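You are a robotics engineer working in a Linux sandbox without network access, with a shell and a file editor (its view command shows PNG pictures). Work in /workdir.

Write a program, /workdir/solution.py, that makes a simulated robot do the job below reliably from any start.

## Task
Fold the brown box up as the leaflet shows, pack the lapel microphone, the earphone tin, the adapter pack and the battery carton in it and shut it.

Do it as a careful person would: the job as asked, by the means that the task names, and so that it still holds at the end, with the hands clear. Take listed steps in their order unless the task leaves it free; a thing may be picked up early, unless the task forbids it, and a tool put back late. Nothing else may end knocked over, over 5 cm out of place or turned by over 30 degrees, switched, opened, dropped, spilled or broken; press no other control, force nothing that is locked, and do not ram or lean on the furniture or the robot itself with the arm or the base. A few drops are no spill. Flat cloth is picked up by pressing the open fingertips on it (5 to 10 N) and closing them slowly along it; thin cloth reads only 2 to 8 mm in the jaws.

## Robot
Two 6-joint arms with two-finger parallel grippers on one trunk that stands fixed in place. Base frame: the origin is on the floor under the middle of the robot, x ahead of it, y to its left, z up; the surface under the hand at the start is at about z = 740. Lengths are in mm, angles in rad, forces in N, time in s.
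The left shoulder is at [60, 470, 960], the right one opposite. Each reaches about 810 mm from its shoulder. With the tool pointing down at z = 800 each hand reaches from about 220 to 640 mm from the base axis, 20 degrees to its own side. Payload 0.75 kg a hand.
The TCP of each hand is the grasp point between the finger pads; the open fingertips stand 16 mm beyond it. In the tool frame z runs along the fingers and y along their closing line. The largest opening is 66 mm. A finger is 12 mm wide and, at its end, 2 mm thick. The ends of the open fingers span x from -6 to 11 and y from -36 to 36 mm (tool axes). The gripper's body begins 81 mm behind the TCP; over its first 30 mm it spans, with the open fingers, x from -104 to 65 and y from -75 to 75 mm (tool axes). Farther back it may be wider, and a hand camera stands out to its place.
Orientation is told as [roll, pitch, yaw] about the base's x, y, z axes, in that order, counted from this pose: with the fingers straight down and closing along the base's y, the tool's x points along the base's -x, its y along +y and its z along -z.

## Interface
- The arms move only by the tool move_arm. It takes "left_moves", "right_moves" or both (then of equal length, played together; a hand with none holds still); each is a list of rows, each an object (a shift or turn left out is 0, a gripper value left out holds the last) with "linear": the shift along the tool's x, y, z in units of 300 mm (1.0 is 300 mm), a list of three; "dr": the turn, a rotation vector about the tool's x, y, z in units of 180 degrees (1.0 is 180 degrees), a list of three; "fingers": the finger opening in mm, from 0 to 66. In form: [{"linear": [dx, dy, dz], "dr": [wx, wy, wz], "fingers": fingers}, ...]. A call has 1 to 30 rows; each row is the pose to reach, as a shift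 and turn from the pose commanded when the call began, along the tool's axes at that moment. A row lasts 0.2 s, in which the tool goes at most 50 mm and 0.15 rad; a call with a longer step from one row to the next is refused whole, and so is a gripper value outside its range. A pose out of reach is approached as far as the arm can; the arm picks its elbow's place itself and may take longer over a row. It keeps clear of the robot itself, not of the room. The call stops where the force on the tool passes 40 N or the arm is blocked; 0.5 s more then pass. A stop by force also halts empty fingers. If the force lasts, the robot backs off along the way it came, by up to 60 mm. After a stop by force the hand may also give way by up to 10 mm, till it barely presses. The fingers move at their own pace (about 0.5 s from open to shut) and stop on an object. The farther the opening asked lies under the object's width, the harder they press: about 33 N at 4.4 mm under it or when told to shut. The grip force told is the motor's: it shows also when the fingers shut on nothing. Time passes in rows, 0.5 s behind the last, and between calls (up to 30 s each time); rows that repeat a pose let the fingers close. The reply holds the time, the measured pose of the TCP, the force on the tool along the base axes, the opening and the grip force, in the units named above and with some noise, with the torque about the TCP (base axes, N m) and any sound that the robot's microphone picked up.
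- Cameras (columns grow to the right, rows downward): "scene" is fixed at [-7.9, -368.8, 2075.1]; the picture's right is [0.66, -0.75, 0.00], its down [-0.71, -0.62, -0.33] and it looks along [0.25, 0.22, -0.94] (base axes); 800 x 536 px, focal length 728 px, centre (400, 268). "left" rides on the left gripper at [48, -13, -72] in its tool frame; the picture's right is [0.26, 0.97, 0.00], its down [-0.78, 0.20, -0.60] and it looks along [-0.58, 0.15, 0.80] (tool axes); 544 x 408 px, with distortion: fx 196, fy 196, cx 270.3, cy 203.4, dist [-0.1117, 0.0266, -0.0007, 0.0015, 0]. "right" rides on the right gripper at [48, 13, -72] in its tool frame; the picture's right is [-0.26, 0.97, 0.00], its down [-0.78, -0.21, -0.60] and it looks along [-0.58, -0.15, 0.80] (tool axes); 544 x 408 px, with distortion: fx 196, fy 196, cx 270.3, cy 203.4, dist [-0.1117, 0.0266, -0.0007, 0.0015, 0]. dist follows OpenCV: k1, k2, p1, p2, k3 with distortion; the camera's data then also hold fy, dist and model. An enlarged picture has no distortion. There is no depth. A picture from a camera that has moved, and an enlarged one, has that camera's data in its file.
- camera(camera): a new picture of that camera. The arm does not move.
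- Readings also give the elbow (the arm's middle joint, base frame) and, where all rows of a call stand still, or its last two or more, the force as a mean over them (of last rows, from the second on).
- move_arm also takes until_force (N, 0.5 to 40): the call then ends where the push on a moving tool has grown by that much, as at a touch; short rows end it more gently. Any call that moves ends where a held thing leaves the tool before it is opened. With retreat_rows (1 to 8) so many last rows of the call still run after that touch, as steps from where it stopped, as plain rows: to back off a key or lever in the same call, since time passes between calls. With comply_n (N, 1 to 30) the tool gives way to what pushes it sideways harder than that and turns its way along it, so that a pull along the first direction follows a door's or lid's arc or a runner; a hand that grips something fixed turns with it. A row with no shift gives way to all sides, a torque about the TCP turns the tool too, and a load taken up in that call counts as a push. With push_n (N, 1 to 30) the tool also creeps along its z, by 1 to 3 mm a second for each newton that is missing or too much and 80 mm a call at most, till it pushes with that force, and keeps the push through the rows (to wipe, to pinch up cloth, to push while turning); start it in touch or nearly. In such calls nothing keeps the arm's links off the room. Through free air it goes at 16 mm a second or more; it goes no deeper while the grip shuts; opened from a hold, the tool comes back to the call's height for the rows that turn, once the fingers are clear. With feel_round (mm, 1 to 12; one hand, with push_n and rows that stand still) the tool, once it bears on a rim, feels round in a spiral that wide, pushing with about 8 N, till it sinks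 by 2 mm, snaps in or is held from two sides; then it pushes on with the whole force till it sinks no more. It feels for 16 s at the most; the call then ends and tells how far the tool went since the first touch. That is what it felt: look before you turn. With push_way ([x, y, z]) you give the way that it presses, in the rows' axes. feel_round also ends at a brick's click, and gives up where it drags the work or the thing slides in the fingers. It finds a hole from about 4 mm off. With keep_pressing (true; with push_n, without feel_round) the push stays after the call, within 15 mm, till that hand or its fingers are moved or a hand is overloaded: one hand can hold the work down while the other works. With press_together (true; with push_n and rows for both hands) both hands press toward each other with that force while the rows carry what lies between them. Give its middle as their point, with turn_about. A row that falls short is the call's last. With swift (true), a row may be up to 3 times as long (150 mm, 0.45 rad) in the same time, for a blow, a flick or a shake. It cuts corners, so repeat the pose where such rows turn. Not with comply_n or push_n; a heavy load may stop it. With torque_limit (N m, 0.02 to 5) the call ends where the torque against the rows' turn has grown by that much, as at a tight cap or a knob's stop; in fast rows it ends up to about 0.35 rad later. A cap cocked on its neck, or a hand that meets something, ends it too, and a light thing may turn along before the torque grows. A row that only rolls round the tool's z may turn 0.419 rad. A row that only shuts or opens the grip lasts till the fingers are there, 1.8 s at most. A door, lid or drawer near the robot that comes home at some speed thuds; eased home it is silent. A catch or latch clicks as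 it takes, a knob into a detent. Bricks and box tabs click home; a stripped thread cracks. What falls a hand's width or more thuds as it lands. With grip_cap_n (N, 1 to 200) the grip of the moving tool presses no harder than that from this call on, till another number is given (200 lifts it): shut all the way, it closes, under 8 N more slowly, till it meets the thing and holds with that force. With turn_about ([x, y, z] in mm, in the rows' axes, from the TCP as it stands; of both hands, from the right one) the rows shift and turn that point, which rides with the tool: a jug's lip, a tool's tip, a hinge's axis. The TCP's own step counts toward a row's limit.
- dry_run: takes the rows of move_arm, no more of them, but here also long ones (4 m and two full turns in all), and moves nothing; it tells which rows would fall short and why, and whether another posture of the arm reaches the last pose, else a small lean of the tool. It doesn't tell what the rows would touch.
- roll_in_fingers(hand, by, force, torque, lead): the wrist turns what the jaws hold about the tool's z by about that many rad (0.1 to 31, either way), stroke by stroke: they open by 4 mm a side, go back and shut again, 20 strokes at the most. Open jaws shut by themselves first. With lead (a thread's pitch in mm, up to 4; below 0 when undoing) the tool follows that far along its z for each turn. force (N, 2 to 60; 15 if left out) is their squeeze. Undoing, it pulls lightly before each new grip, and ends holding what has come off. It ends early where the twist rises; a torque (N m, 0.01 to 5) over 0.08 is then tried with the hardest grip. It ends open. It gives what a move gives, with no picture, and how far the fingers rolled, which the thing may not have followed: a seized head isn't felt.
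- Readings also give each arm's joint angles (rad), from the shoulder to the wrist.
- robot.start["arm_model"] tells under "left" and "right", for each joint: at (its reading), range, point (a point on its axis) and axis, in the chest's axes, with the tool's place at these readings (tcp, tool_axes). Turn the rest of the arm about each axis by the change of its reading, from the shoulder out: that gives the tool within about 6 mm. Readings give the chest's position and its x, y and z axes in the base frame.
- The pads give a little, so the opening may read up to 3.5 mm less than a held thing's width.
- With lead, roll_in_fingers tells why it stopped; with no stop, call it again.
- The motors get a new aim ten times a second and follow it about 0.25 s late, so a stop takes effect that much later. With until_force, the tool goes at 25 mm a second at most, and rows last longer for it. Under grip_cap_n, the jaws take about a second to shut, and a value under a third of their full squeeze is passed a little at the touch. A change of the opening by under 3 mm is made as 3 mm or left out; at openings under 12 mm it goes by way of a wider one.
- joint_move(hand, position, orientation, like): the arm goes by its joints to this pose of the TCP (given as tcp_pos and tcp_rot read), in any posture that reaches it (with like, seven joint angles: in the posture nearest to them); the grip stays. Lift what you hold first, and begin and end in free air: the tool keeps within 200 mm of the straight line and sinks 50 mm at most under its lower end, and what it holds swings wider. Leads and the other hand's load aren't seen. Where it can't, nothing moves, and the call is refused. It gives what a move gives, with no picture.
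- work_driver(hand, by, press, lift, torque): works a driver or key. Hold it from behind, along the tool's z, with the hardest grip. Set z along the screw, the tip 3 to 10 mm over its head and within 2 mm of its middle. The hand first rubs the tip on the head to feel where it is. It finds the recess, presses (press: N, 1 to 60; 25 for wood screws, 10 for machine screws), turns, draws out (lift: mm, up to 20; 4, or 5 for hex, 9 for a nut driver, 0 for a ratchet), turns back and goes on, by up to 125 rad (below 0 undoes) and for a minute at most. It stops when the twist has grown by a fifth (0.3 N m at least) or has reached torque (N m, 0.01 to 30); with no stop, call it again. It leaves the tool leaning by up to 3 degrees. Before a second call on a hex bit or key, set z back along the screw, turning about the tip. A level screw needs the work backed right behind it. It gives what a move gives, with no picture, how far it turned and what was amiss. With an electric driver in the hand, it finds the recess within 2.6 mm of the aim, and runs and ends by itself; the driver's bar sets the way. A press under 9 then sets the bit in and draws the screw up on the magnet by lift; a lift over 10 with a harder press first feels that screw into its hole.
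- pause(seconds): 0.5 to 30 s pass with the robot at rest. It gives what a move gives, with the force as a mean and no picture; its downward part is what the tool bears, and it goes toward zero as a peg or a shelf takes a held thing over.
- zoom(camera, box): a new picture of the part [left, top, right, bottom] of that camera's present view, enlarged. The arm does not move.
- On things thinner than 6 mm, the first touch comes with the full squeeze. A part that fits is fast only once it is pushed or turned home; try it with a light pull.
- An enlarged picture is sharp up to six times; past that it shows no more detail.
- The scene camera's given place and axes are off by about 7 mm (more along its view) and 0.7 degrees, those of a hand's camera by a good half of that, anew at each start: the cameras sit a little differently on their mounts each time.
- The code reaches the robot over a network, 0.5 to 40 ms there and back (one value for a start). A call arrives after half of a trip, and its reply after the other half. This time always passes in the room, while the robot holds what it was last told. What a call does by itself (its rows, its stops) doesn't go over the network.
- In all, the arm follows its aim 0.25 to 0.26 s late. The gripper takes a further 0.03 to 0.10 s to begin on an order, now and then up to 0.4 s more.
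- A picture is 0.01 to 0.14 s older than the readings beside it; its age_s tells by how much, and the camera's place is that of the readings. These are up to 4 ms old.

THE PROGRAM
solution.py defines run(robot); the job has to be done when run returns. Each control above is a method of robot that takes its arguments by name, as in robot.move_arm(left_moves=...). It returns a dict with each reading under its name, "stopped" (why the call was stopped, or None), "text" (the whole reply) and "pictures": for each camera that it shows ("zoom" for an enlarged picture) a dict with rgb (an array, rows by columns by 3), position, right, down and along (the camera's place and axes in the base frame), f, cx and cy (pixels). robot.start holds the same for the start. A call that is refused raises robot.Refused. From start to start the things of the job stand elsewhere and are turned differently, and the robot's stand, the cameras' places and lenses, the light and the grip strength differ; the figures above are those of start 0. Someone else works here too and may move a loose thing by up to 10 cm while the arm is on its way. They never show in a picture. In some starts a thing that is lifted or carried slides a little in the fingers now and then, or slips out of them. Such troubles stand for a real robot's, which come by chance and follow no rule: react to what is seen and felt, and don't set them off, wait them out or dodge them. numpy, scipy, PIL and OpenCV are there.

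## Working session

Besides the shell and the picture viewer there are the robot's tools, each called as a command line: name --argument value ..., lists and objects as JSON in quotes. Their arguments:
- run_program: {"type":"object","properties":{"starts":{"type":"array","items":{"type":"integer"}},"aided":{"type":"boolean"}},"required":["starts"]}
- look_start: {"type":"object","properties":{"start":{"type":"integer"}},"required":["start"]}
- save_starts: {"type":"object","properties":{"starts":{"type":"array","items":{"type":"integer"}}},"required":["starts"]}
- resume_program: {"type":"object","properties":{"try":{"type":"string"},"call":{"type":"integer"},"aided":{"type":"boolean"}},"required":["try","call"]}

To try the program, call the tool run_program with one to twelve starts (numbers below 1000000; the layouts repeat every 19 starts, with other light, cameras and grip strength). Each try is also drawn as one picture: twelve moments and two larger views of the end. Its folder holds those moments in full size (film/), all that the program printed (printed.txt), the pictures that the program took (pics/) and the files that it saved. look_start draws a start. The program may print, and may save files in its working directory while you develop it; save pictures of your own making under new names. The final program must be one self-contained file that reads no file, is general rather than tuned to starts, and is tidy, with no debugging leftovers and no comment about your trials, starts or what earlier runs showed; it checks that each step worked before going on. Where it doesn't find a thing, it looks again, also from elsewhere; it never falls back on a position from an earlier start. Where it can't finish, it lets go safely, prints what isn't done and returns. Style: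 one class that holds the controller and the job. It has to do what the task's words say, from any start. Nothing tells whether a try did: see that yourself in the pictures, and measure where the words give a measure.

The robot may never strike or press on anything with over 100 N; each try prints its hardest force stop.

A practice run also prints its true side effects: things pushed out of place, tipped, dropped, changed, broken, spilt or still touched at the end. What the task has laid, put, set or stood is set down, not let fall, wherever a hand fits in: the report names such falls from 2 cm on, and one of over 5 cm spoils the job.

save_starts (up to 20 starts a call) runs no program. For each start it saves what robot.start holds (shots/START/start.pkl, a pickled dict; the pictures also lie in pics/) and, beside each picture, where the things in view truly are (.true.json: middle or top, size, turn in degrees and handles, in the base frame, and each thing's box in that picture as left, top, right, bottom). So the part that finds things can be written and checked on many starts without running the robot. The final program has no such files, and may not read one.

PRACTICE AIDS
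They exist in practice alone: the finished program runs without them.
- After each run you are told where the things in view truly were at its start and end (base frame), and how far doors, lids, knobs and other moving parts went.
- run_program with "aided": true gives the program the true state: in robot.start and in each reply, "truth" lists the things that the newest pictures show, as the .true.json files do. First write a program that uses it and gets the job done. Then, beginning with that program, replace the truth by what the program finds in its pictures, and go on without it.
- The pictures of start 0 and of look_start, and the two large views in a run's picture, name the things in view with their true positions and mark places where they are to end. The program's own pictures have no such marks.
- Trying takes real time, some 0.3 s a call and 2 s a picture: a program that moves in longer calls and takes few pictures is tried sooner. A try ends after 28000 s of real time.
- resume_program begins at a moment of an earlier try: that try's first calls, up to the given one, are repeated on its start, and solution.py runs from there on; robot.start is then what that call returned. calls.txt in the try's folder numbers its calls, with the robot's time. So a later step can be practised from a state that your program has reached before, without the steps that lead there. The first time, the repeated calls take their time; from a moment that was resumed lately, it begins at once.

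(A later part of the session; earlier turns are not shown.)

```bash
cd /workdir; cat src/a_geom.py src/b_blank.py
```

```text
import cv2
import numpy as np
from scipy.interpolate import interp1d
from scipy.ndimage import gaussian_filter, map_coordinates
from scipy.optimize import least_squares
from scipy.spatial.transform import Rotation

# ---------------------------------------------------------------- rigid motions

DOWN = np.diag([-1.0, 1.0, -1.0])


def rx(a):
    c, s = np.cos(a), np.sin(a)
    return np.array([[1, 0, 0], [0, c, -s], [0, s, c]])


def ry(a):
    c, s = np.cos(a), np.sin(a)
    return np.array([[c, 0, s], [0, 1, 0], [-s, 0, c]])


def rz(a):
    c, s = np.cos(a), np.sin(a)
    return np.array([[c, -s, 0], [s, c, 0], [0, 0, 1]])


def rotvec(R):
    return Rotation.from_matrix(R).as_rotvec()


def rotmat(w):
    return cv2.Rodrigues(np.asarray(w, float))[0]


def pose(R, p):
    T = np.eye(4)
    T[:3, :3] = R
    T[:3, 3] = p
    return T


def shift(p):
    return pose(np.eye(3), p)


def inv(T):
    return pose(T[:3, :3].T, -T[:3, :3].T @ T[:3, 3])


def carry(T, points):
    return np.asarray(points, float) @ T[:3, :3].T + T[:3, 3]


def unit(v):
    v = np.asarray(v, float)
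    return v / np.linalg.norm(v)


def blend(A, B, f):
    turn = rotvec(A[:3, :3].T @ B[:3, :3])
    return pose(A[:3, :3] @ rotmat(f * turn), A[:3, 3] + f * (B[:3, 3] - A[:3, 3]))


def apart(A, B):
    """Distance in mm and angle in rad between two poses."""
    return np.linalg.norm(A[:3, 3] - B[:3, 3]), np.linalg.norm(rotvec(A[:3, :3].T @ B[:3, :3]))


def nudged(T, x):
    """T shifted by x[:3] and turned by x[3:], a turn counting as mm at a lever of 200 mm."""
    return pose(rotmat(x[3:6] / 200) @ T[:3, :3], T[:3, 3] + x[:3])


def spread(values, along):
    """Values in between those of a list, at fractional indices."""
    return interp1d(np.arange(len(values)), np.asarray(values, float), axis=0)(along)


def yaw_of(T):
    return np.arctan2(T[1, 0], T[0, 0])


# ---------------------------------------------------------------- the arms

HANDS = ("left", "right")
MIRROR = {"left": -1.0, "right": 1.0}
SHOULDER = {"left": np.array([60.0, 470.0, 960.0]), "right": np.array([60.0, -470.0, 960.0])}
UPPER_ARM, FOREARM, WRIST_TO_TCP = np.array([60.0, 0.0, 300.0]), 300.0, 199.7
JOINT_LOW = np.array([-3.05, -1.81, 0.04, -3.05, -1.83, -3.05])
JOINT_HIGH = np.array([3.05, 1.22, 3.10, 3.05, 2.19, 3.05])
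TIP = shift([2.5, 0.0, 16.0])          # the middle between the fingertips, from the TCP
HALF_TIP = 5.7                         # half a fingertip's width
FINGER_RAKE = 6.0                      # degrees that a finger's inner face leans back
FINGER = np.array([[x * (HALF_TIP + 0.3 * s), y, -s] for s in np.arange(0, 60, 0.5)      # its edges, from its tip
                   for x in (-1, 1) for y in (0.105 * s, 2 + 0.443 * s)])


def links(hand, q):
    """Pose of the TCP, and a point on each joint's axis with that axis."""
    s, shoulder = MIRROR[hand], SHOULDER[hand]
    R1 = rz(s * q[0])
    elbow = shoulder + R1 @ ry(q[1]) @ UPPER_ARM
    R3 = R1 @ ry(q[1] + q[2])
    wrist = elbow + FOREARM * R3[:, 2]
    R4 = R3 @ rz(s * q[3])
    R6 = R4 @ ry(q[4]) @ rz(s * q[5])
    points = np.array([shoulder, shoulder, elbow, wrist, wrist, wrist])
    axes = np.array([[0, 0, s], R1[:, 1], R1[:, 1], s * R3[:, 2], R4[:, 1], s * R6[:, 2]])
    return pose(R6, wrist + WRIST_TO_TCP * R6[:, 2]), points, axes


def forward(hand, q):
    return links(hand, q)[0]


def inverse(hand, T):
    """Joint angles for a pose of the TCP (elbow up, wrist unflipped), or None out of reach."""
    s = MIRROR[hand]
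    w = T[:3, 3] - WRIST_TO_TCP * T[:3, 2] - SHOULDER[hand]
    upper, crook = np.linalg.norm(UPPER_ARM), np.arctan2(UPPER_ARM[0], UPPER_ARM[2])
    c = (w @ w - upper ** 2 - FOREARM ** 2) / (2 * upper * FOREARM)
    if abs(c) > 1:
        return None
    bend, q1 = np.arccos(c), np.arctan2(w[1], w[0])
    lean = np.arctan2(np.hypot(w[0], w[1]), w[2]) - np.arctan2(FOREARM * np.sin(bend), upper + FOREARM * c)
    M = (rz(q1) @ ry(lean + bend)).T @ T[:3, :3]
    return np.array([s * q1, lean - crook, bend + crook, s * np.arctan2(M[1, 2], M[0, 2]),
                     np.arccos(np.clip(M[2, 2], -1, 1)), s * np.arctan2(M[2, 1], -M[2, 0])])


def jacobian(hand, q):
    """How the fingertips' middle shifts (mm) with each joint (rad)."""
    T, points, axes = links(hand, q)
    return np.cross(axes, (T @ TIP)[:3, 3] - points).T


def lag(hand, q, way):
    """By how much the joints stay behind their aim, from friction (`way` says where each last
    turned, from -1 to 1) and from the arm's weight."""
    reach = np.linalg.norm((links(hand, q)[1][3] - SHOULDER[hand])[:2]) / 500
    friction = np.array([0.12, 0.2 + 0.66 * reach, 0.4, 0.15, 0.18, 0.17])
    return np.radians(way * friction - [0, 1.05 * reach - 0.55, 0, -0.35 * MIRROR[hand], 0.2, 0])


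def ease(hand, tip):
    """How far a pose of the fingertips lies inside the arm's comfortable range; below 0 outside."""
    q = inverse(hand, tip @ inv(TIP))
    if q is None:
        return -30.0 - np.linalg.norm(carry(tip, [0, 0, -WRIST_TO_TCP - TIP[2, 3]]) - SHOULDER[hand]) / 100
    return np.degrees(min((q - JOINT_LOW).min() - 0.12, (JOINT_HIGH - q).min() - 0.12, q[2] - 0.75, q[4] - 0.26))


def aim(lean, heading, roll):
    """Tool axes: the fingers point `lean` degrees off straight down, toward `heading` (degrees
    from +x); with roll 0 they close along y and with roll 90 along x, before the lean."""
    h = np.radians(heading)
    return rotmat(np.radians(lean) * np.array([np.sin(h), -np.cos(h), 0])) @ rz(np.radians(roll)) @ DOWN


def hold(lean_x, lean_y, roll):
    """Tool axes: upright and rolled, then with the fingers leant toward +x and +y (degrees)."""
    z = unit([np.tan(np.radians(lean_x)), np.tan(np.radians(lean_y)), -1])
    level = rz(np.radians(roll))[:, 0]
    y = unit(np.cross(level, z))
    return np.column_stack([np.cross(y, z), y, z])


# ---------------------------------------------------------------- the blank
# Box frame: origin on the table under the middle of the floor panel, x across the blank and away
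# from the robot, y along it toward the lid, z up.

TABLE = 740.0
CARD = 2.8
HALF_OUTLINE = [(76, 355.5), (87.7, 314.8), (93, 314.8), (93, 308), (133.3, 292.2), (133.3, 192.4),
                (122.5, 171.6), (109, 155.3), (99.5, 149.5), (93, 147.6), (93, 141.7), (97, 141.7), (97, 89),
                (100, 89), (100, 145.2), (134.4, 145.2), (143.8, 126), (143.8, 88.8), (145.6, 88.8),
                (145.6, -88.6), (143.8, -88.6), (143.8, -127.2), (134, -147.2), (100, -147.2), (100, -141),
                (94.2, -141), (90.8, -193.3), (70, -193.3), (69, -196.3), (37.5, -196.3), (36.5, -193.3)]
OUTLINE = np.array(HALF_OUTLINE + [(-x, y) for x, y in HALF_OUTLINE[::-1]])


def mirrored(half):
    return half + [(-x, y) for x, y in half[::-1]]


# Each panel: the panel it hangs on, a point of its crease, the way from there to its free edge
# (degrees from +x) and its corners, all as they lie in the flat blank.
PANELS = {
    "floor": (None, (0, 0), 0, mirrored([(96.5, 91.6), (96.5, -91.6)])),
    "front wall": ("floor", (0, -91.6), -90, mirrored([(98, -91.6), (98, -140.5)])),
    "wall top": ("front wall", (0, -140.5), -90, mirrored([(94.2, -140.5), (94, -147.4)])),
    "inner wall": ("wall top", (0, -147.4), -90, mirrored([(94, -147.4), (90.8, -193.3)])),
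    "back wall": ("floor", (0, 91.6), 90, mirrored([(97, 140.5), (97, 91.6)])),
    "lid": ("back wall", (0, 140.5), 90, mirrored([(92.5, 314), (92.5, 140.5)])),
    "flap": ("lid", (0, 314), 90, mirrored([(76, 355.5), (88, 314)])),
}
ENDS = {"near": -1, "far": 1}
for end, s in ENDS.items():
    for name, parent, crease, way, corners in [
            ("side", "floor", (96.5, 0), 90 - 90 * s, [(145.6, 88.6), (145.6, -88.6), (96.5, -88.6), (96.5, 88.6)]),
            ("front ear", end + " side", (122, -88.3), -90, [(143.8, -88.3), (143.8, -127.2), (134, -147.2), (100, -147.2), (100, -88.3)]),
            ("back ear", end + " side", (122, 88.3), 90, [(134.4, 145.2), (143.8, 126), (143.8, 88.3), (100, 88.3), (100, 145.2)]),
            ("wing", "lid", (92, 227), 90 - 90 * s, [(133.3, 292.2), (133.3, 192.4), (122.5, 171.6), (109, 155.3), (99.5, 149.5), (92, 147.6), (92, 308.4)])]:
        PANELS[f"{end} {name}"] = (parent, (s * crease[0], crease[1]), way, [(s * x, y) for x, y in corners[::s]])


def crease_of(panel):
    """A crease's frame in the flat blank: x toward the free edge, y along the crease, z up."""
    _, point, way, _ = PANELS[panel]
    return pose(rz(np.radians(way)), [*point, CARD / 2])


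def width_of(panel):
    """From a panel's crease to its free edge."""
    return carry(inv(crease_of(panel)), [(x, y, 0) for x, y in PANELS[panel][3]])[:, 0].max()


def folded(angles):
    """For each panel, the motion from the flat blank to where these fold angles (degrees) put it."""
    motions = {"floor": np.eye(4)}
    for panel, (parent, *_) in PANELS.items():
        if parent:
            crease = crease_of(panel)
            motions[panel] = motions[parent] @ crease @ pose(ry(-np.radians(angles[panel])), 0) @ inv(crease)
    return motions


def outline_samples(step=5.0):
    """Points along the flat blank's rim (box frame) with their outward normals."""
    points, normals = [], []
    for a, b in zip(OUTLINE, np.roll(OUTLINE, -1, 0)):
        length = np.linalg.norm(b - a)
        in_slit = a[0] == b[0] and 96 < abs(a[0]) < 101
        if length > 10 and not in_slit:
            t = (b - a) / length
            for f in np.linspace(3, length - 3, max(int(length / step), 2)):
                points.append([*(a + t * f), 0.0])
                normals.append([-t[1], t[0], 0.0])
    return np.array(points), np.array(normals)


# ---------------------------------------------------------------- pictures


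def camera_pose(picture):
    u, _, vt = np.linalg.svd(np.column_stack([picture["right"], picture["down"], picture["along"]]))
    return pose(u @ vt, picture["position"])


def project(picture, camera, points):
    d = (points - camera[:3, 3]) @ camera[:3, :3]
    z = np.maximum(d[..., 2], 1e-3)
    x, y = d[..., 0] / z, d[..., 1] / z
    if "dist" in picture:
        k1, k2, p1, p2, k3 = picture["dist"]
        r = np.minimum(x * x + y * y, 9)
        g = 1 + r * (k1 + r * (k2 + r * k3))
        x, y = x * g + 2 * p1 * x * y + p2 * (r + 2 * x * x), y * g + p1 * (r + 2 * y * y) + 2 * p2 * x * y
    return np.stack([picture["cx"] + picture["f"] * x, picture["cy"] + picture.get("fy", picture["f"]) * y], -1)


def sample(image, pixels):
    return map_coordinates(image, [pixels[..., 1] - 0.5, pixels[..., 0] - 0.5], order=1, mode="nearest")


def from_above(picture, camera, frame, xs, ys):
    """The picture laid on the xy plane of `frame`: row i is xs[i], column j is ys[j]."""
    x, y = np.meshgrid(xs, ys, indexing="ij")
    px = project(picture, camera, carry(frame, np.stack([x, y, 0 * x], -1))).astype(np.float32) - 0.5
    return cv2.remap(picture["rgb"], px[..., 0], px[..., 1], cv2.INTER_LINEAR)


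def warmth(rgb):
    """Red against blue, whatever the brightness: about 0.3 on the card and 0 on the table."""
    a = rgb.astype(np.float32)
    return (a[..., 0] - a[..., 2]) / (a[..., 0] + a[..., 2] + 25)


def search_blank(picture, camera):
    """Coarse pose of the flat blank on the table, and how well it matches (1 is perfect)."""
    cell = 4.0
    xs, ys = np.arange(-100, 1100, cell), np.arange(-700, 800, cell)
    top = from_above(picture, camera, shift([0, 0, TABLE + CARD]), xs, ys)
    warm = warmth(top)
    lit = top.mean(2) > 45
    warm -= np.median(warm[lit & (abs(xs - 500) < 250)[:, None] & (abs(ys) < 450)[None]].clip(max=0.12))
    score = (np.clip((warm - 0.09) / 0.04, -1, 1) * np.where(lit, 1, 0.3)).astype(np.float32)
    best, mid = (-np.inf,), 100
    for yaw in np.radians(np.arange(-50, 51, 2)):
        shape = np.zeros((2 * mid + 1, 2 * mid + 1), np.uint8)
        cv2.fillPoly(shape, [np.round((OUTLINE @ rz(yaw)[:2, :2].T)[:, ::-1] / cell + mid).astype(np.int32)], 1)
        ring = cv2.dilate(shape, np.ones((9, 9), np.uint8)) - shape
        match = cv2.matchTemplate(score, (shape / shape.sum() - ring / ring.sum()).astype(np.float32), cv2.TM_CCORR)
        i, j = np.unravel_index(match.argmax(), match.shape)
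        best = max(best, (match[i, j] / 2, yaw, xs[i + mid], ys[j + mid]))
    return pose(rz(best[1]), [best[2], best[3], TABLE]), best[0]


def fit_rim(picture, camera, reaches=(24, 16, 10, 6, 4, 3, 3)):
    """Refines a camera's pose in the box frame on the flat blank's rim. Gives the pose, its
    covariance and the number of rim points that agree, or None."""
    points, normals = outline_samples()
    rgb = picture["rgb"].astype(np.float32)
    brown, light = gaussian_filter(rgb[..., 0] - rgb[..., 2], 0.6), rgb.mean(2)
    height, width = light.shape
    x = np.zeros(6)
    for reach in reaches:
        T = nudged(camera, x)
        facing = ((T[:3, 3] - points) * normals).sum(1) > 0
        rim = points + np.outer(np.where(facing, 0, CARD), [0, 0, 1])
        px = project(picture, T, rim)
        along = project(picture, T, rim + np.cross(normals, [0, 0, 1])) - px
        n = np.c_[-along[:, 1], along[:, 0]] / (np.linalg.norm(along, axis=1)[:, None] + 1e-9)
        n *= np.sign(((project(picture, T, rim + normals) - px) * n).sum(1))[:, None]
        steps = np.arange(-reach - 3, reach + 3.01, 0.5)
        line = px[:, None] + steps[None, :, None] * n[:, None]
        b, lum = sample(brown, line), sample(light, line)
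        fall = (b[:, :-4] - b[:, 4:])[:, 4:-4]
        i, k = np.arange(len(px)), np.clip(fall.argmax(1), 1, fall.shape[1] - 2)
        before, peak, after = fall[i, k - 1], fall[i, k], fall[i, k + 1]
        offset = steps[k + 6] + 0.5 * np.clip(0.5 * (before - after) / np.minimum(before - 2 * peak + after, -1e-6), -1, 1)
        ok = (px > 4).all(1) & (px < [width - 4, height - 4]).all(1) & ((rim - T[:3, 3]) @ T[:3, 2] > 20)
        ok &= (peak > 8) & (lum[i, k + 12] > 0.55 * lum[i, k]) & (b[i, k + 12] < b[i, k] - 0.2 * lum[i, k])
        if ok.sum() < 30:
            return None
        seen = (px + offset[:, None] * n)[ok]
        fit = least_squares(lambda x: np.r_[((project(picture, nudged(camera, x), rim[ok]) - seen) * n[ok]).sum(1), 0.01 * x],
                            x, loss="cauchy", f_scale=max(reach / 8, 0.4))
        x = fit.x
    agree = int((abs(fit.fun[:-6]) < 0.8).sum())
    if agree < 0.75 * ok.sum():
        return None
    return nudged(camera, x), 0.25 * np.linalg.inv(fit.jac.T @ fit.jac), agree


FINGER_ENDS = [np.array([[-2.8, s * 33.2, 16], [8.4, s * 33.2, 16], [8.4, s * 35, 16]]) for s in (1, -1)]


def fingertip_bounds(pictures, mount):
    """For each open fingertip in a hand camera's view: some directions, and how far it reaches along them."""
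    light = np.sort([p["rgb"].mean(2) for p in pictures], axis=0)[-2].astype(np.float32)
    fine = cv2.resize(light, None, fx=4, fy=4, interpolation=cv2.INTER_CUBIC)
    rows, columns = np.indices(fine.shape)
    bounds = []
    for end in FINGER_ENDS:
        middle = end.mean(0)
        tip, root = project(pictures[0], mount, np.array([middle, middle * [1, 1.1, 0]]))
        near = np.hypot(columns / 4 - tip[0], rows / 4 - tip[1]) < 30
        dark = near & (fine < np.percentile(fine[near], [4, 80]).mean())
        _, labels, stats, _ = cv2.connectedComponentsWithStats(dark.astype(np.uint8))
        finger = labels == 1 + stats[1:, cv2.CC_STAT_AREA].argmax()
        ways = np.array([rz(a)[:2, :2] @ unit(tip - root) for a in np.radians([-50, -25, 0, 25, 50])])
        bounds.append((ways, ((np.c_[columns[finger], rows[finger]] + 0.5) / 4 @ ways.T).max(0)))
    return bounds
```

```bash
cd /workdir; cat src/c_core.py
```

```text
# ---------------------------------------------------------------- the controller and the job

JOINT_STIFFNESS = np.array([90.0, 250.0, 230.0, 45.0, 140.0, 15.0]) * 1000      # N mm a rad
JOINT_ERROR = np.radians([1.2, 0.4, 0.5, 2.0, 1.5, 1.2])
MOUNT_ERROR = np.array([3.0, 3.0, 6.0, 2.5, 2.5, 2.5])
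SPRING_BACK = 25.0                     # degrees that a crease opens again
PARKED = {hand: pose(aim(0, 0, 0), [300, -520 * MIRROR[hand], 1000]) for hand in HANDS}


class GiveUp(Exception):
    """A step that can't be done."""


class BoxPacker:
    def __init__(self, robot):
        self.robot = robot
        self.reply = robot.start
        self.scene = {k: v for k, v in robot.start["pictures"]["scene"].items() if k != "rgb"}
        self.scene_camera = camera_pose(self.scene)
        self.command = {h: self.read_pose(h) for h in HANDS}
        self.wanted = {h: self.read_joints(h) for h in HANDS}
        self.trim = {h: np.zeros(3) for h in HANDS}
        self.way = {h: np.zeros(6) for h in HANDS}
        self.push = {h: np.zeros(3) for h in HANDS}
        self.zero = {h: np.zeros(6) for h in HANDS}
        self.mount = {h: inv(self.read_pose(h)) @ camera_pose(robot.start["pictures"][h]) for h in HANDS}
        self.told_mount = dict(self.mount)
        self.holder = None
        self.box = None
        self.angle = {panel: 0.0 for panel in PANELS if panel != "floor"}

    # -------- readings

    def read_pose(self, hand):
        roll, pitch, yaw = self.reply[hand + "_tcp_rot"]
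        return pose(rz(yaw) @ ry(pitch) @ rx(roll) @ DOWN, self.reply[hand + "_tcp_pos"])

    def read_joints(self, hand):
        told = np.delete(self.reply[hand + "_joint angles"], 2)
        finer = inverse(hand, self.read_pose(hand))
        return finer if finer is not None and abs(finer - told).max() < 0.01 else told

    def tip(self, hand):
        """Where the fingertips truly are."""
        return forward(hand, self.read_joints(hand) + self.zero[hand]) @ TIP

    def target(self, hand):
        """Where the fingertips were last sent."""
        return forward(hand, self.wanted[hand] + self.zero[hand]) @ TIP

    def joints_for(self, hand, tip):
        q = inverse(hand, tip @ inv(TIP))
        if q is None or (q - self.zero[hand] < JOINT_LOW).any() or (q - self.zero[hand] > JOINT_HIGH).any():
            raise GiveUp(f"the {hand} hand can't reach {tip[:3, 3].round()}")
        return q - self.zero[hand]

    # -------- moving

    def send(self, joints, fingers=None, push=None, **options):
        """Plays lists of joint angles. Each joint is led by its lag and by what it
        takes for the fingertips to push with the force given. Openings and forces are given for
        each row or once for all; a force given once is taken up evenly."""
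        count = max(len(qs) for qs in joints.values())
        forces = {}
        for hand in joints:
            force = np.asarray((push or {}).get(hand, self.push[hand]), float)
            forces[hand] = force if force.ndim == 2 else np.linspace(self.push[hand], force, count + 1)[1:]
        if self.holder and self.holder not in joints:
            forces[self.holder] = [0, 0, self.push[self.holder][2]] - sum(forces.values()) * [1, 1, 0]
            joints = {**joints, self.holder: [self.wanted[self.holder]]}
        poses = {}
        for hand, qs in joints.items():
            poses[hand] = [self.command[hand]]
            for q, force in zip(list(qs) + [qs[-1]] * (count - len(qs)), forces[hand]):
                self.way[hand] = np.clip(self.way[hand] + (q - self.wanted[hand]) / np.radians(0.1), -1, 1)
                self.wanted[hand], self.push[hand] = q, force
                lead = lag(hand, q, self.way[hand]) + force @ jacobian(hand, q) / JOINT_STIFFNESS
                poses[hand].append(shift(self.trim[hand]) @ forward(hand, q + lead))
        rows = []
        for i in range(count):
            parts = int(max(max(np.divide(apart(p[i], p[i + 1]), (49, 0.145))) for p in poses.values())) + 1
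            rows += [(i, {hand: blend(p[i], p[i + 1], (k + 1) / parts) for hand, p in poses.items()}) for k in range(parts)]
        for first in range(0, len(rows), 20):
            call = {}
            for hand in joints:
                call[hand + "_moves"] = moves = []
                for i, row in rows[first:first + 20]:
                    step = inv(self.command[hand]) @ row[hand]
                    moves.append({"linear": (step[:3, 3] / 300).tolist(), "dr": (rotvec(step[:3, :3]) / np.pi).tolist()})
                    if fingers and hand in fingers:
                        moves[-1]["fingers"] = float(np.broadcast_to(fingers[hand], count)[i])
                self.command[hand] = row[hand]
            self.reply = self.robot.move_arm(**call, **options)
            if self.reply["stopped"] or "out of reach" in self.reply["text"]:
                print("STOP", self.reply["stopped"], [l for l in self.reply["text"].split("\n") if "reach" in l])
                for hand in HANDS:
                    self.command[hand] = self.read_pose(hand)
                    if hand != self.holder:
                        self.wanted[hand] = self.read_joints(hand)
                        self.push[hand], self.trim[hand], self.way[hand] = np.zeros(3), np.zeros(3), np.zeros(6)
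                return False
        return True

    def swing(self, fingers=None, **tips):
        """Takes hands to poses by the shortest turn of their joints."""
        ends = {h: self.joints_for(h, T) for h, T in tips.items()}
        self.trim.update({h: np.zeros(3) for h in tips})
        count = max(int(max(abs(q - self.wanted[h]) / [0.07, 0.07, 0.09, 0.13, 0.13, 0.14])) + 1 for h, q in ends.items())
        return self.send({h: np.linspace(self.wanted[h], q, count + 1)[1:] for h, q in ends.items()}, fingers)

    def glide(self, speed=100.0, fingers=None, push=None, **paths):
        """Takes hands through poses along straight lines, at `speed` mm a second. Openings and
        forces may be given for each pose."""
        paths = {h: [self.target(h)] + (p if isinstance(p, list) else [p]) for h, p in paths.items()}
        joints, along = {h: [] for h in paths}, []
        for i in range(len(next(iter(paths.values()))) - 1):
            gaps = [apart(p[i], p[i + 1]) for p in paths.values()]
            count = int(max(max(mm, 120 * rad) for mm, rad in gaps) / (0.2 * speed)) + 1
            along += [i + (k + 1) / count for k in range(count)]
            for h, p in paths.items():
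                joints[h] += [self.joints_for(h, blend(p[i], p[i + 1], (k + 1) / count)) for k in range(count)]
        fingers = {h: spread([w[0], *w], along) if np.ndim(w) else w for h, w in (fingers or {}).items()}
        push = {h: spread([self.push[h], *f], along) if np.ndim(f) == 2 else f for h, f in (push or {}).items()}
        return self.send(joints, fingers, push)

    def lean_on(self, **forces):
        """Changes the force (N, base axes) with which hands push where they are."""
        return self.send({h: [self.wanted[h]] * 3 for h in forces}, push=forces)

    def settle(self, *hands, within=0.8, tries=4):
        """Corrects the command of hands in free air till they are where they were sent."""
        for _ in range(tries):
            off = [h for h in hands if apart(self.tip(h), self.target(h))[0] > within]
            if not off:
                return
            for h in off:
                miss = (self.target(h) - self.tip(h))[:3, 3]
                turn = self.joints_for(h, shift(miss) @ self.target(h)) - self.wanted[h]
                self.way[h] = np.clip(self.way[h] + turn / np.radians(0.1), -1, 1)
                self.trim[h] = self.trim[h] + miss
            self.send({h: [self.wanted[h]] for h in off})

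    def firmer(self, hand, limit):
        """The push, up to `limit` N, that would take a hand under a load to where it was sent."""
        J = jacobian(hand, self.wanted[hand])
        force = self.push[hand] + 0.9 * np.linalg.solve(J / JOINT_STIFFNESS @ J.T + 0.15 * np.eye(3), (self.target(hand) - self.tip(hand))[:3, 3])
        return force * limit / max(np.linalg.norm(force), limit)

    def follow(self, hand, poses, openings=None, limit=11.0):
        """Takes a hand through poses against a load, pushing harder where it falls behind."""
        for i, T in enumerate(poses):
            self.glide(40, openings and {hand: [openings[i]]}, {hand: self.firmer(hand, limit)}, **{hand: T})
            self.note(hand, f"f{i} {self.push[hand].round()}", self.frame)

    def insist(self, hand, limit=11.0, within=2.5, tries=3):
        """Pushes on till a hand under a load is where it was sent."""
        for _ in range(tries):
            if apart(self.tip(hand), self.target(hand))[0] > within:
                self.lean_on(**{hand: self.firmer(hand, limit)})
                self.note(hand, f"insist {self.push[hand].round()}", self.frame)

    def grip(self, hand, opening, **options):
        self.send({hand: [self.wanted[hand]] * 3}, {hand: opening}, **options)
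        return self.reply[hand + "_gripper_width"]

    # -------- looking

    def look(self, hand):
        """A hand camera's picture, and the joint angles it was taken at."""
        picture = self.robot.camera(camera=hand)["pictures"][hand]
        return picture, inverse(hand, camera_pose(picture) @ inv(self.told_mount[hand]))

    def look_down(self, centre, width):
        """The scene camera's view of `width` mm round a place."""
        x, y = project(self.scene, self.scene_camera, np.asarray(centre, float))
        half = min(width * self.scene["f"] / np.linalg.norm(centre - self.scene_camera[:3, 3]) / 2, 400)
        x, y = np.clip(x, half, 800 - half), np.clip(y, 0.67 * half, 536 - 0.67 * half)
        box = [float(v) for v in (x - half, y - 0.67 * half, x + half, y + 0.67 * half)]
        return self.robot.zoom(camera="scene", box=box)["pictures"]["zoom"]

    def find_blank(self):
        self.swing(fingers={h: 66 for h in HANDS}, **PARKED)
        picture = self.robot.camera(camera="scene")["pictures"]["scene"]
        self.box, match = search_blank(picture, self.scene_camera)
        print("blank", self.box[:3, 3], np.degrees(yaw_of(self.box)), match)

    def calibrate(self):
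        """Looks at the flat blank with all cameras and works out where it lies, where the cameras
        truly sit and by how much each joint's reading is off."""
        close = self.look_down(carry(self.box, [0, 80, 0]), 900)
        scene_fit = fit_rim(close, inv(self.box) @ self.scene_camera)
        views, bounds = [], {}
        spots = {"left": [(-90, 60, 110, 20, -40, -40), (-60, 170, 80, 5, -40, 35), (-40, 60, 120, 20, -80, -120),
                          (-80, 0, 70, 30, -30, -80), (-70, 230, 130, 15, -100, -60), (-110, 110, 130, 25, 0, 10)],
                 "right": [(-90, -70, 110, 20, 40, 40), (-70, -110, 80, 10, 40, -30), (-30, -90, 120, 20, 80, 120),
                           (-80, 0, 70, 35, 30, 80), (-60, -170, 130, 15, 90, 60), (-120, -60, 130, 25, 10, -10)]}
        for hand in HANDS:
            pictures = []
            for x, y, z, lean, heading, roll in spots[hand]:
                self.swing(**{hand: self.within_reach(hand, pose(aim(lean, heading, roll), carry(self.box, [x, y, z])))})
                picture, q = self.look(hand)
                pictures.append(picture)
                fit = fit_rim(picture, inv(self.box) @ forward(hand, q) @ self.told_mount[hand])
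                print(hand, None if fit is None else (fit[2], np.sqrt(fit[1].diagonal()).max().round(1)), end="; ")
                if fit is not None:
                    views.append((hand, q, fit[0], np.linalg.cholesky(np.linalg.inv(fit[1] + 0.3 * np.eye(6))).T))
            bounds[hand] = (pictures[0], fingertip_bounds(pictures, self.told_mount[hand]))
            self.swing(**{hand: PARKED[hand]})

        def unpack(x):
            box = pose(rz(x[2] / 200) @ self.box[:3, :3], self.box[:3, 3] + [x[0], x[1], 0])
            zero = {h: x[3 + 12 * i:9 + 12 * i] * JOINT_ERROR for i, h in enumerate(HANDS)}
            mount = {h: self.told_mount[h] @ nudged(np.eye(4), x[9 + 12 * i:15 + 12 * i] * MOUNT_ERROR)
                     for i, h in enumerate(HANDS)}
            return box, zero, mount

        def misses(x):
            box, zero, mount = unpack(x)
            out = [x[:3] / 20, x[3:]]
            for hand, q, seen, weight in views:
                T = inv(box) @ forward(hand, q + zero[hand]) @ mount[hand]
                out.append(weight @ np.r_[T[:3, 3] - seen[:3, 3], 200 * rotvec(T[:3, :3] @ seen[:3, :3].T)])
            for hand, (picture, found) in bounds.items():
                for end, (ways, reach) in zip(FINGER_ENDS, found):
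                    out.append((project(picture, mount[hand], end) @ ways.T).max(0) - reach)
            return np.concatenate(out)

        fit = least_squares(misses, np.zeros(27), loss="soft_l1", f_scale=2.0)
        self.box, self.zero, self.mount = unpack(fit.x)
        print("\ncal rms", fit.fun[27:-20].std().round(2), "fingers", fit.fun[-20:].round(1), "box", self.box[:3, 3], np.degrees(yaw_of(self.box)).round(2))
        print({h: np.degrees(z).round(1) for h, z in self.zero.items()}, (fit.x[9:15] * MOUNT_ERROR).round(1), (fit.x[21:27] * MOUNT_ERROR).round(1))
        if scene_fit is not None:
            self.scene_camera = self.box @ scene_fit[0]

    def within_reach(self, hand, tip):
        """The pose, leant away from the shoulder if it would else need a nearly straight arm."""
        out = tip[:3, 3] - SHOULDER[hand]
        more = rotmat(np.radians(1) * unit([out[1], -out[0], 0]))
        for _ in range(45):
            if np.linalg.norm(carry(tip, [0, 0, -WRIST_TO_TCP - TIP[2, 3]]) - SHOULDER[hand]) < 580:
                break
            tip = pose(more @ tip[:3, :3], tip[:3, 3])
        return tip
```

```bash
cd /workdir; cat src/d_fold.py src/dev.py e10.py
```

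```text
    # -------- holding the blank

    def crease(self, panel, along=0.0):
        """A crease's frame in the room, as the panel it hangs on stands now."""
        return self.box @ folded(self.angle)[PANELS[panel][0]] @ crease_of(panel) @ shift([0, along, 0])

    def easiest(self, hand, plan, choices):
        """The first choice for which the arm goes comfortably through all the plan's poses."""
        margins = []
        for choice in choices:
            margins.append(min(ease(hand, T) for T in plan(choice)))
            if margins[-1] >= 0:
                break
        print("  easiest", hand, choices[int(np.argmax(margins))], np.round(max(margins), 1))
        return choices[int(np.argmax(margins))]

    def on_card(self, hand, x, y, lean, heading):
        """Pose of the shut fingertips on the card at a place of the box frame."""
        return self.box @ pose(aim(lean, heading, heading), [x, y, CARD + HALF_TIP * np.sin(np.radians(lean))])

    def press(self, force, **tips):
        """Sets shut fingertips down on the card and presses it on the table."""
        self.swing(fingers={h: 0 for h in tips}, **{h: shift([0, 0, 110]) @ T for h, T in tips.items()})
        self.glide(**{h: shift([0, 0, 10]) @ T for h, T in tips.items()})
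        self.glide(speed=25, **tips)
        self.lean_on(**{h: [0, 0, -force] for h in tips})

    def hold(self, hand, *place):
        """One hand holds the box down while the other works."""
        self.press(12, **{hand: self.on_card(hand, *place)})
        self.holder = hand

    def let_go(self, *hands, rise=110):
        self.holder = None
        self.lean_on(**{h: [0, 0, 0] for h in hands})
        self.glide(**{h: shift([0, 0, rise]) @ self.target(h) for h in hands})

    def park(self, *hands):
        self.swing(**{h: PARKED[h] for h in hands or HANDS})

    def slide_blank(self, goal):
        """Slides the flat blank to a pose with a hand on each end."""
        tips = {"left": self.on_card("left", -20, 200, 15, -35), "right": self.on_card("right", -20, -70, 28, 50)}
        self.press(8, **tips)
        motion = goal @ inv(self.box)
        drag = {h: 2.5 * unit((motion @ T - T)[:3, 3] + 1e-6) + [0, 0, -8] for h, T in tips.items()}
        self.lean_on(**drag)
        self.glide(speed=40, **{h: motion @ T for h, T in tips.items()})
        self.let_go(*HANDS)
        self.box = goal

    # -------- folding

    def jaws(self, frame, side, tilt, skew):
        """Tool axes with the jaws across a crease: `side` (1 or -1) says which finger is the outer
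        one, `tilt` leans the fingers toward the free edge and `skew` along the crease (degrees)."""
        upright = np.column_stack([[0, side, 0], [side, 0, 0], [0, 0, -1]])
        return frame[:3, :3] @ ry(-np.radians(tilt)) @ rx(np.radians(skew)) @ upright

    def finger_at(self, frame, side, tilt, skew, out, up, offset):
        """Pose with the lower corner of a fingertip, `offset` mm outward of the jaws' middle, at a
        place across a crease."""
        R = self.jaws(frame, side, tilt, skew)
        return pose(R, carry(frame, [out, 0, up])) @ shift([np.sign(R[2, 0]) * HALF_TIP * min(abs(skew) / 3, 1), -side * offset, 0])

    def astride(self, frame, side, skew, inner, outer):
        """Pose and opening with the inner and the outer fingertip at places (out, up) across a crease."""
        out, up = np.subtract(outer, inner)
        opening = np.hypot(out, up)
        return self.finger_at(frame, side, np.degrees(np.arctan2(up, out)), skew, *inner, -opening / 2), opening

    def prise(self, hand, frame, width, upto=36, back=12.5):
        """Raises a flat panel: one fingertip presses behind the crease, the other grips the panel's
        edge, and the hand rolls over the first."""
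        def rolled(angle, style):
            side, first, last = style
            a = np.radians(angle)
            edge = (width * np.cos(a), width * np.sin(a) - CARD / 2 + 0.3) if angle else (66 - back, -CARD / 2 + 0.3)
            return self.astride(frame, side, first + (last - first) * angle / upto, (-back, CARD / 2), edge)[0]

        skews = range(-40, 41, 10)
        styles = sorted(((side, a, b) for side in (1, -1) for a in skews for b in skews),
                        key=lambda k: 2 * abs(k[1]) + abs(k[1] - k[2]) + 8 * self.turned_in(hand, rolled(0, (k[0], 0, 0))))
        style = self.easiest(hand, lambda k: [shift([0, 0, 70]) @ rolled(0, k)] + [rolled(a, k) for a in np.linspace(0, upto, 6)], styles)
        start = rolled(0, style)
        self.swing(fingers={hand: 66}, **{hand: shift([0, 0, 70]) @ start})
        self.glide(**{hand: shift([0, 0, 9]) @ start})
        self.glide(speed=15, **{hand: shift([0, 0, 3]) @ start})
        self.settle(hand)
        self.glide(speed=15, **{hand: start})
        self.lean_on(**{hand: [0, 0, -17]})
        self.note(hand, "down", frame)
        self.grip(hand, 0, grip_cap_n=12)
        self.note(hand, "shut", frame)
        for a in (upto / 2, upto):
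            self.glide(speed=40, **{hand: [rolled(b, style) for b in np.linspace(a - upto / 2 + 1, a, 4)]})
            self.note(hand, a, frame)
        self.wait(7)
        loose = min(self.reply[hand + "_gripper_width"] + 7, 66)
        self.send({hand: [self.wanted[hand]] * 2}, {hand: loose}, {hand: [[0, 0, -5], [0, 0, 0]]}, grip_cap_n=200)
        self.note(hand, "open", frame)
        self.glide(**{hand: shift([0, 0, 80]) @ self.target(hand)})

    def turned_in(self, hand, tip):
        """How much a hand's small camera faces away from its own shoulder, from -1 to 1."""
        return tip[:3, 0] @ unit(tip[:3, 3] - SHOULDER[hand])

    def standing(self, panel, angles):
        """A panel's frame in the room (as its crease's, but turned with it) if some folds were at these angles."""
        return self.box @ folded({**self.angle, **angles})[panel] @ crease_of(panel)

    def behind(self, panel, angles, R, finger, out, along):
        """Where the tip of a finger (1 or -1) is when it lies `out` and `along` from a panel's
        crease and the finger touches the panel's outside; R holds the tool's axes."""
        frame = self.standing(panel, angles)
        points = (FINGER * [1, finger, 1]) @ R.T @ frame[:3, :3] + [out, along, 0]
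        corners = carry(inv(crease_of(panel)), [(x, y, 0) for x, y in PANELS[panel][3]])
        over = (points[:, 0] <= corners[:, 0].max()) & (points[:, 1] >= corners[:, 1].min()) & (points[:, 1] <= corners[:, 1].max())
        return carry(frame, [out, along, -CARD / 2 - points[over, 2].max(initial=0)])

    def wait(self, seconds):
        self.reply = self.robot.pause(seconds=seconds)

    def under(self, crease, panel, angles, R, finger, overlap):
        """Where the tip of a finger (1 or -1) is when it touches a raised panel from outside,
        `overlap` mm from the free edge; R holds the tool's axes."""
        root, _, edge = face = carry(inv(crease) @ self.standing(panel, angles), [[f * width_of(panel), 0, -CARD / 2] for f in (0, 0.5, 1)])
        points = (FINGER * [1, finger, 1]) @ R.T @ crease[:3, :3]
        low = max(edge[2] - overlap * (1 if edge[0] > root[0] else unit(edge - root)[2]), 1.0)
        up = low - points[:, 2].min()
        points = points[up + points[:, 2] < max(edge[2], low) + 1.5]
        return carry(crease, [(np.interp(up + points[:, 2], face[:, 2], face[:, 0]) - points[:, 0]).max(), 0, up])

    def hook(self, hand, crease, panel, stages, styles, seconds):
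        """Gets the outer fingertip under a raised panel's edge, takes the panel through stages of
        fold angles, holds it at the last and lets it come back."""
        def hooked(stage, style):
            side, first, skew = style
            R = self.jaws(crease, side, np.interp(sum(stage.values()), [30, 90], [first, -15]), skew)
            return pose(R, self.under(crease, panel, stage, R, side, 12)) @ shift([0, -33 * side, 0])

        def path(style):
            poses = [hooked(stage, style) for stage in stages]
            beside = shift(9 * crease[:3, 0]) @ poses[0]
            bite = [shift(-d * crease[:3, 0]) @ T for d, T in zip((2, 2.5, 2), poses)]
            return [shift([0, 0, 80]) @ beside, beside] + bite + poses[3:]

        above, beside, *poses = path(self.easiest(hand, path, styles))
        self.swing(fingers={hand: 66}, **{hand: above})
        self.glide(**{hand: shift([0, 0, 5]) @ beside})
        self.glide(speed=15, **{hand: beside})
        self.settle(hand, tries=2)
        self.note(hand, "beside", crease)
        self.frame = crease
        self.follow(hand, poses)
        self.insist(hand)
        self.wait(seconds)
        self.note(hand, "held", crease)
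        back = [T for T, stage in zip(poses, stages) if sum(stage.values()) > 0.45 * sum(stages[-1].values())][::-1]
        self.glide(speed=60, push={hand: [0, 0, 0]}, **{hand: back + [shift(8 * crease[:3, 0]) @ back[-1]]})
        self.note(hand, "back", crease)
        self.glide(**{hand: shift([0, 0, 80]) @ self.target(hand)})

    def fold_side(self, end, upto=141):
        """Takes a prised side well over, so that it comes back to just short of upright."""
        panel, s = end + " side", ENDS[end]
        start = self.angle[panel]
        stages = [{panel: a} for a in (start, start + 10, *np.arange(upto, start + 18, -16)[::-1])]
        self.hook("left", self.crease(panel, 66 * s), panel, stages,
                  [(s, tilt, -s * skew) for tilt in (-24, -18, -12, -6, 0) for skew in (10, 20, 30, 40)], 10)
        self.angle[panel] = 83.0

    def curl_inner_wall(self):
        """Curls the prised inner wall while the front wall is still low."""
        crease, start = self.crease("front wall"), self.angle["wall top"] + self.angle["inner wall"]
        stages = [{"front wall": self.angle["front wall"] + front, "wall top": curl / 2, "inner wall": curl / 2}
                  for front, curl in zip((0, 2, 4, 6, 7, 8, 8), np.linspace(start, 88, 7))]
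        self.hook("right", crease, "inner wall", stages,
                  [(side, -30, skew) for side, skew in self.either_way("right", crease, (0, 10, -10, 20, -20))], 3)

    def fold_ear(self, end, which, upto=146):
        """Sweeps an ear in with the outer fingertip, then takes it on with the inner one and
        squeezes it toward its side."""
        panel, side, hand = f"{end} {which} ear", end + " side", "right" if which == "front" else "left"
        wall, start, outer = self.standing(side, {}), self.angle[panel], ENDS[end] * -MIRROR[hand]
        along = -7 * np.sign(self.crease(panel)[2, 1])
        outward, away = self.crease(side)[:3, 0], self.crease(panel)[:3, 0]

        def sweeping(angle, style):
            R = self.jaws(self.crease(side), outer, *style)
            return pose(R, self.behind(panel, {panel: angle}, R, outer, 40, along)) @ shift([0, -33 * outer, 0])

        def squeezing(angle, style):
            """The hand's pose and opening."""
            R = self.jaws(self.crease(side), outer, *style)
            inner = self.behind(panel, {panel: angle}, R, -outer, 40, along)
            to_wall = (inner - self.behind(side, {}, R, outer, 22, 0)) @ wall[:3, 2] / -(outer * R[:, 1] @ wall[:3, 2])
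            opening = np.clip(to_wall + np.interp(angle, [100, 125], [14, 0]), 0, 66)
            return pose(R, inner) @ shift([0, outer * opening / 2, 0]), opening

        styles = [(tilt, -outer * skew) for tilt in (0, 6, 12, 18, 24) for skew in (28, 34, 40)]
        first = self.easiest(hand, lambda k: [shift([0, 0, 70] + 16 * outward) @ sweeping(0, k), sweeping(45, k), sweeping(100, k)], styles)
        second = self.easiest(hand, lambda k: [squeezing(a, k)[0] for a in (35, 90, upto)], styles)
        beside = shift(16 * outward) @ sweeping(start, first)
        self.swing(fingers={hand: 66}, **{hand: shift([0, 0, 70]) @ beside})
        self.glide(**{hand: beside})
        self.settle(hand)
        self.note(hand, "behind")
        self.glide(speed=40, **{hand: [sweeping(a, first) for a in np.linspace(start, 50, 5)]})
        self.note(hand, "50")
        self.glide(speed=40, **{hand: [sweeping(a, first) for a in np.linspace(60, 100, 5)]})
        self.note(hand, "swept")
        again, opening = squeezing(35, second)
        self.glide(**{hand: [shift(35 * away) @ sweeping(60, first)]})
        self.glide(fingers={hand: opening}, **{hand: [shift(25 * away) @ again, again]})
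        self.note(hand, "again")
        poses, openings = zip(*[squeezing(a, second) for a in np.linspace(40, upto, 12)])
        self.glide(speed=40, fingers={hand: openings}, **{hand: list(poses)})
        self.note(hand, f"squeezed {openings[-1]:.1f}")
        self.wait(10)
        self.note(hand, "held")
        poses, openings = zip(*[squeezing(a, second) for a in np.linspace(upto - 12, 65, 6)])
        self.glide(speed=60, fingers={hand: openings}, **{hand: list(poses)})
        self.note(hand, "back")
        self.glide(**{hand: shift([0, 0, 70]) @ self.target(hand)})
        self.angle[panel] = 86.0

    def either_way(self, hand, frame, skews):
        """Ways to set the jaws across a crease, first those with the small camera toward the shoulder."""
        sides = sorted((1, -1), key=lambda side: self.turned_in(hand, pose(self.jaws(frame, side, 0, 0), frame[:3, 3])))
        return [(side, skew) for skew in skews for side in sides]

    def roll_front_wall(self):
        """One fingertip curls the prised inner wall, takes the front wall up with it and rolls it over
        the ears; the other backs the front wall, and the two squeeze the tabs home."""
        hand, crease = "right", self.crease("front wall")

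        def outside(panel, angles, out):
            return carry(inv(crease) @ self.standing(panel, angles), [out, 0, -CARD / 2])[::2]

        def rolling(front, curl, style):
            """The hand's pose and opening."""
            side, skew = style
            angles = {"front wall": front, "wall top": curl / 2, "inner wall": curl / 2}
            if curl >= 90:
                return self.astride(crease, side, skew, outside("inner wall", angles, np.interp(curl, [90, 180], [35, 31])),
                                    outside("front wall", angles, np.interp(curl, [90, 180], [30, 18])))
            R = self.jaws(crease, side, -38, skew)
            inner = self.under(crease, "inner wall", angles, R, -side, 13)
            opening = np.clip(1.5 * (inner[2] - TABLE - 25), 0, 50)
            return pose(R, inner) @ shift([0, side * opening / 2, 0]), opening

        rest = np.array([self.angle["front wall"], self.angle["wall top"] + self.angle["inner wall"]])
        stages = [rest] + [np.maximum(rest, stage) for stage in
                           [(10, 55), (20, 72), (35, 79), (50, 82), (63, 86), (74, 90),
                            (78, 105), (81, 120), (84, 135), (86, 150), (88, 165), (90, 180)] if sum(stage) > rest.sum() + 8]
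        style = self.easiest(hand, lambda k: [rolling(*stage, k)[0] for stage in stages], self.either_way(hand, crease, (0, 10, -10, 20, -20, 30, -30)))
        poses, openings = zip(*[rolling(*stage, style) for stage in stages])
        beside = shift(12 * crease[:3, 0]) @ poses[0]
        self.swing(fingers={hand: openings[0]}, **{hand: shift(20 * crease[:3, 0] + [0, 0, 60]) @ beside})
        self.glide(**{hand: beside})
        self.note(hand, "before", crease)
        self.frame = crease
        self.follow(hand, poses, openings)
        self.insist(hand)
        self.grip(hand, 0)
        self.note(hand, "shut", crease)
        print([k for k in self.reply if "left" not in k and "right" not in k], [l for l in self.reply["text"].split("\n") if not l.startswith(("left", "right", "chest"))])
        self.wait(8)
        self.send({hand: [self.wanted[hand]] * 3}, {hand: 30}, {hand: [0, 0, 0]})
        self.note(hand, "open", crease)
        self.glide(**{hand: shift([0, 0, 90]) @ self.target(hand)})
        self.note(hand, "off", crease)

import pickle, os
from PIL import Image
np.set_printoptions(precision=2, suppress=True, linewidth=220)
LOG=[]; OWNER=[]; KNOWN={}; SHOWN={}
class Counting:
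    def __init__(s, robot, n=0): s._r=robot; s.n=n; s.start=robot.start; s.Refused=robot.Refused
    def __getattr__(s, name):
        f=getattr(s._r,name)
        def call(**kw):
            s.n+=1; r=f(**kw); s.last=r; KNOWN.update(true_angles(r))
            if name=='move_arm' and OWNER: LOG.append((s.n,{h:OWNER[0].command[h].copy() for h in HANDS},{k:v for k,v in r.items() if k not in('text','pictures')}))
            return r
        return call
def save(b, tag):
    d={k:v for k,v in b.__dict__.items() if k!='robot'}; d['reply']={k:v for k,v in b.reply.items() if k!='pictures'}
    pickle.dump(LOG,open('log.pkl','wb'))
    pickle.dump((b.robot.n,d),open(f'state_{tag}.pkl','wb')); print('== saved',tag,'call',b.robot.n,'t',b.reply['t'])
def begin(robot, state=None):
    if state is None: OWNER.append(BoxPacker(Counting(robot))); return OWNER[0]
    n,d=pickle.load(open('/workdir/runs/'+state,'rb')); b=BoxPacker.__new__(BoxPacker); b.holder=b.frame=None; b.trim={h:np.zeros(3) for h in HANDS}; b.push={h:np.zeros(3) for h in HANDS}; b.angle={p:0.0 for p in PANELS if p!='floor'}; b.__dict__.update(d); b.robot=Counting(robot,n); OWNER.append(b); return b
def angles(r):
    return {short(t['name']):t['now'] for t in r.get('truth',[]) if 'now' in t and abs(t['now'])>0.5}
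def boxtruth(r):
    return [(t['centre'],t['yaw'],t['tilt']) for t in r.get('truth',[]) if t['name']=='brown box']
def show(b,h,tag=''):
    T=inv(b.box)@b.tip(h); W=inv(b.box)@b.target(h)
    print(tag,h[0],'tip',T[:3,3].round(1),'err',(T[:3,3]-W[:3,3]).round(1),'F',b.reply[h+'_wrist_force'],angles(b.robot.last),boxtruth(b.robot.last))
def snap(b,tag,p=(0,0,20),w=420):
    pic=b.look_down(carry(b.box,p),w); Image.fromarray(pic['rgb']).save(f's_{b.robot.n:03d}_{tag}.png'); print('  snap',b.robot.n,tag,angles(b.robot.last),boxtruth(b.robot.last))
def hsnap(b,h,tag):
    pic,q=b.look(h); Image.fromarray(pic['rgb']).save(f's_{b.robot.n:03d}_{tag}.png'); print('  hsnap',b.robot.n,tag,angles(b.robot.last))

PIV={'left side':(-96.5,0),'left back ear':(-121.9,88.3),'back wall':(0,91.6),'left front ear':(-121.9,-88.3),'front wall':(0,-91.6),'left lid wing':(-92,227.3),'right lid wing':(92,227.3),'wall top':(0,-140.5),'lid':(0,140.5),'inner wall':(0,-147.4),'right side':(96.5,0),'right front ear':(121.9,-88.3),'right back ear':(121.9,88.3),'lid flap':(0,314)}
def true_box(r):
    T={t['name']:t for t in r['truth']}; A=[(0,0)]; Q=[T['brown box']['centre'][:2]]
    for k,v in PIV.items():
        t=T.get('brown box '+k)
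        if t and abs(t['pivot'][2]-741.5)<1.6 and abs(np.hypot(*np.subtract(t['pivot'][:2],Q[0]))-np.hypot(*v))<2: A.append(v); Q.append(t['pivot'][:2])
    A=np.array(A,float); Q=np.array(Q,float); a=A-A.mean(0); q=Q-Q.mean(0)
    th=np.arctan2((a[:,0]*q[:,1]-a[:,1]*q[:,0]).sum(),(a*q).sum()) if len(A)>2 else np.radians(T['brown box']['yaw'])
    return pose(rz(th),np.r_[Q.mean(0)-rz(th)[:2,:2]@A.mean(0),TABLE])

def short(n): return n[10:].replace('left','near').replace('right','far').replace('lid wing','wing').replace('lid flap','flap')
def live(b): return bool(getattr(b.robot,'last',{}).get('truth')) and any(t['name']=='brown box' for t in b.robot.last['truth'])
def true_angles(r): return {short(t['name']):t['now'] for t in r.get('truth',[]) if 'now' in t and t['name'].startswith('brown box')}
def note(b,h,tag,frame=None):
    if not getattr(b.robot,'last',{}).get('truth'): return
    B=b.C@true_box(b.robot.last) if live(b) else b.box
    F=B if frame is None else B@inv(b.box)@frame; w=b.reply[h+'_gripper_width']; T=inv(F)@b.tip(h); e=(inv(F)@b.tip(h)-inv(F)@b.target(h))[:3,3]
    D=inv(b.box)@B; a={k:v for k,v in KNOWN.items() if abs(v-SHOWN.get(k,b.angle[k]))>0.9}; SHOWN.update(a); tilt=[t['tilt'] for t in b.robot.last['truth'] if t['name']=='brown box']
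    tips=sorted([carry(T,[0,s*w/2,0]).round().astype(int).tolist() for s in ((1,-1) if w>4 else (0,))])
    print(f"  [{b.robot.n}] {h[0]} {tag}",*tips,'e',e.round().astype(int),'w%.0f g%.0f'%(w,b.reply[h+'_grip_force']),a,'box',D[:2,3].round().astype(int),round(np.degrees(yaw_of(D)),1),*([f'tilt {tilt[0]}'] if tilt and tilt[0] else []),*[l for l in b.reply['text'].split('\n') if 'sound' in l.lower() or 'click' in l.lower()])
BoxPacker.note=note; BoxPacker.frame=None
import builtins, sys
if os.getcwd()!='/workdir':
    _out=open('out.txt','w')
    def print(*a,**k): builtins.print(*a,**k,file=_out,flush=True)
def true_see(b,tag='',centre=(0,60,20),width=760):
    if isinstance(b.robot._r,tuple(globals().get('MOCKS',()))): return
    r=b.robot.camera(camera='scene'); A=KNOWN; B=true_box(r)
    pic=b.look_down(carry(b.box,centre),width)
    if not hasattr(b,'C'): b.C=b.box@inv(B)
    before=(b.box.copy(),dict(b.angle))
    b.box=b.C@B; b.angle.update(A)
    pickle.dump(dict(pic=pic,camera=b.scene_camera,box=b.box,angle=dict(b.angle),seen=list(A),before=before,tips={h:b.tip(h) for h in HANDS}),open(f'v_{b.robot.n:03d}_{tag}.pkl','wb')); Image.fromarray(pic['rgb']).save(f's_{b.robot.n:03d}_{tag}.png')
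    print('SEE',b.robot.n,tag,b.box[:2,3].round(),round(np.degrees(yaw_of(b.box)),1),{k:v for k,v in b.angle.items() if abs(v)>0.6})
BoxPacker.see=true_see

def sync(b):
    """truth instead of a look, without moving the hands"""
    if live(b): b.box=b.C@true_box(b.robot.last); b.angle.update(KNOWN); print('SYNC',b.robot.n,b.box[:2,3].round(),round(np.degrees(yaw_of(b.box)),1),{k:v for k,v in b.angle.items() if abs(v)>0.9})
def run(robot):
    b=begin(robot,'013_start14/state_slid.pkl'); b.park(); b.see('slid')
    b.hold('left',0,48,35,-82)
    b.prise('right',b.crease('inner wall',0),45.9,upto=38,back=1.5); b.angle['inner wall']=14; b.let_go('left'); b.park(); b.see('p1')
    b.hold('right',0,-115,35,82)
    for end,s in ENDS.items():
        b.prise('left',b.crease(end+' side',66*s),49.1,upto=40); b.angle[end+' side']=16
    b.let_go('right'); b.park(); b.see('p2'); save(b,'prised')
    b.hold('right',0,-48,35,82)
    for end,s in ENDS.items(): b.fold_side(end)
    b.let_go('right'); b.park(); b.see('sides')
    save(b,'sides')
    b.note=lambda *a:None
    for which,holder,spot in (('front','left',(0,48,35,-82)),('back','right',(0,-48,35,82))):
        b.hold(holder,*spot)
        for end in ENDS: b.fold_ear(end,which)
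        b.let_go(holder); b.park(); b.see(which)
    del b.note; save(b,'ears')
    b.hold('left',0,48,35,-82)
    b.curl_inner_wall(); b.angle.update({'wall top':18,'inner wall':20}); sync(b); save(b,'curled')
    b.roll_front_wall()
    b.let_go('left'); b.park(); b.see('wall'); save(b,'wall')
```

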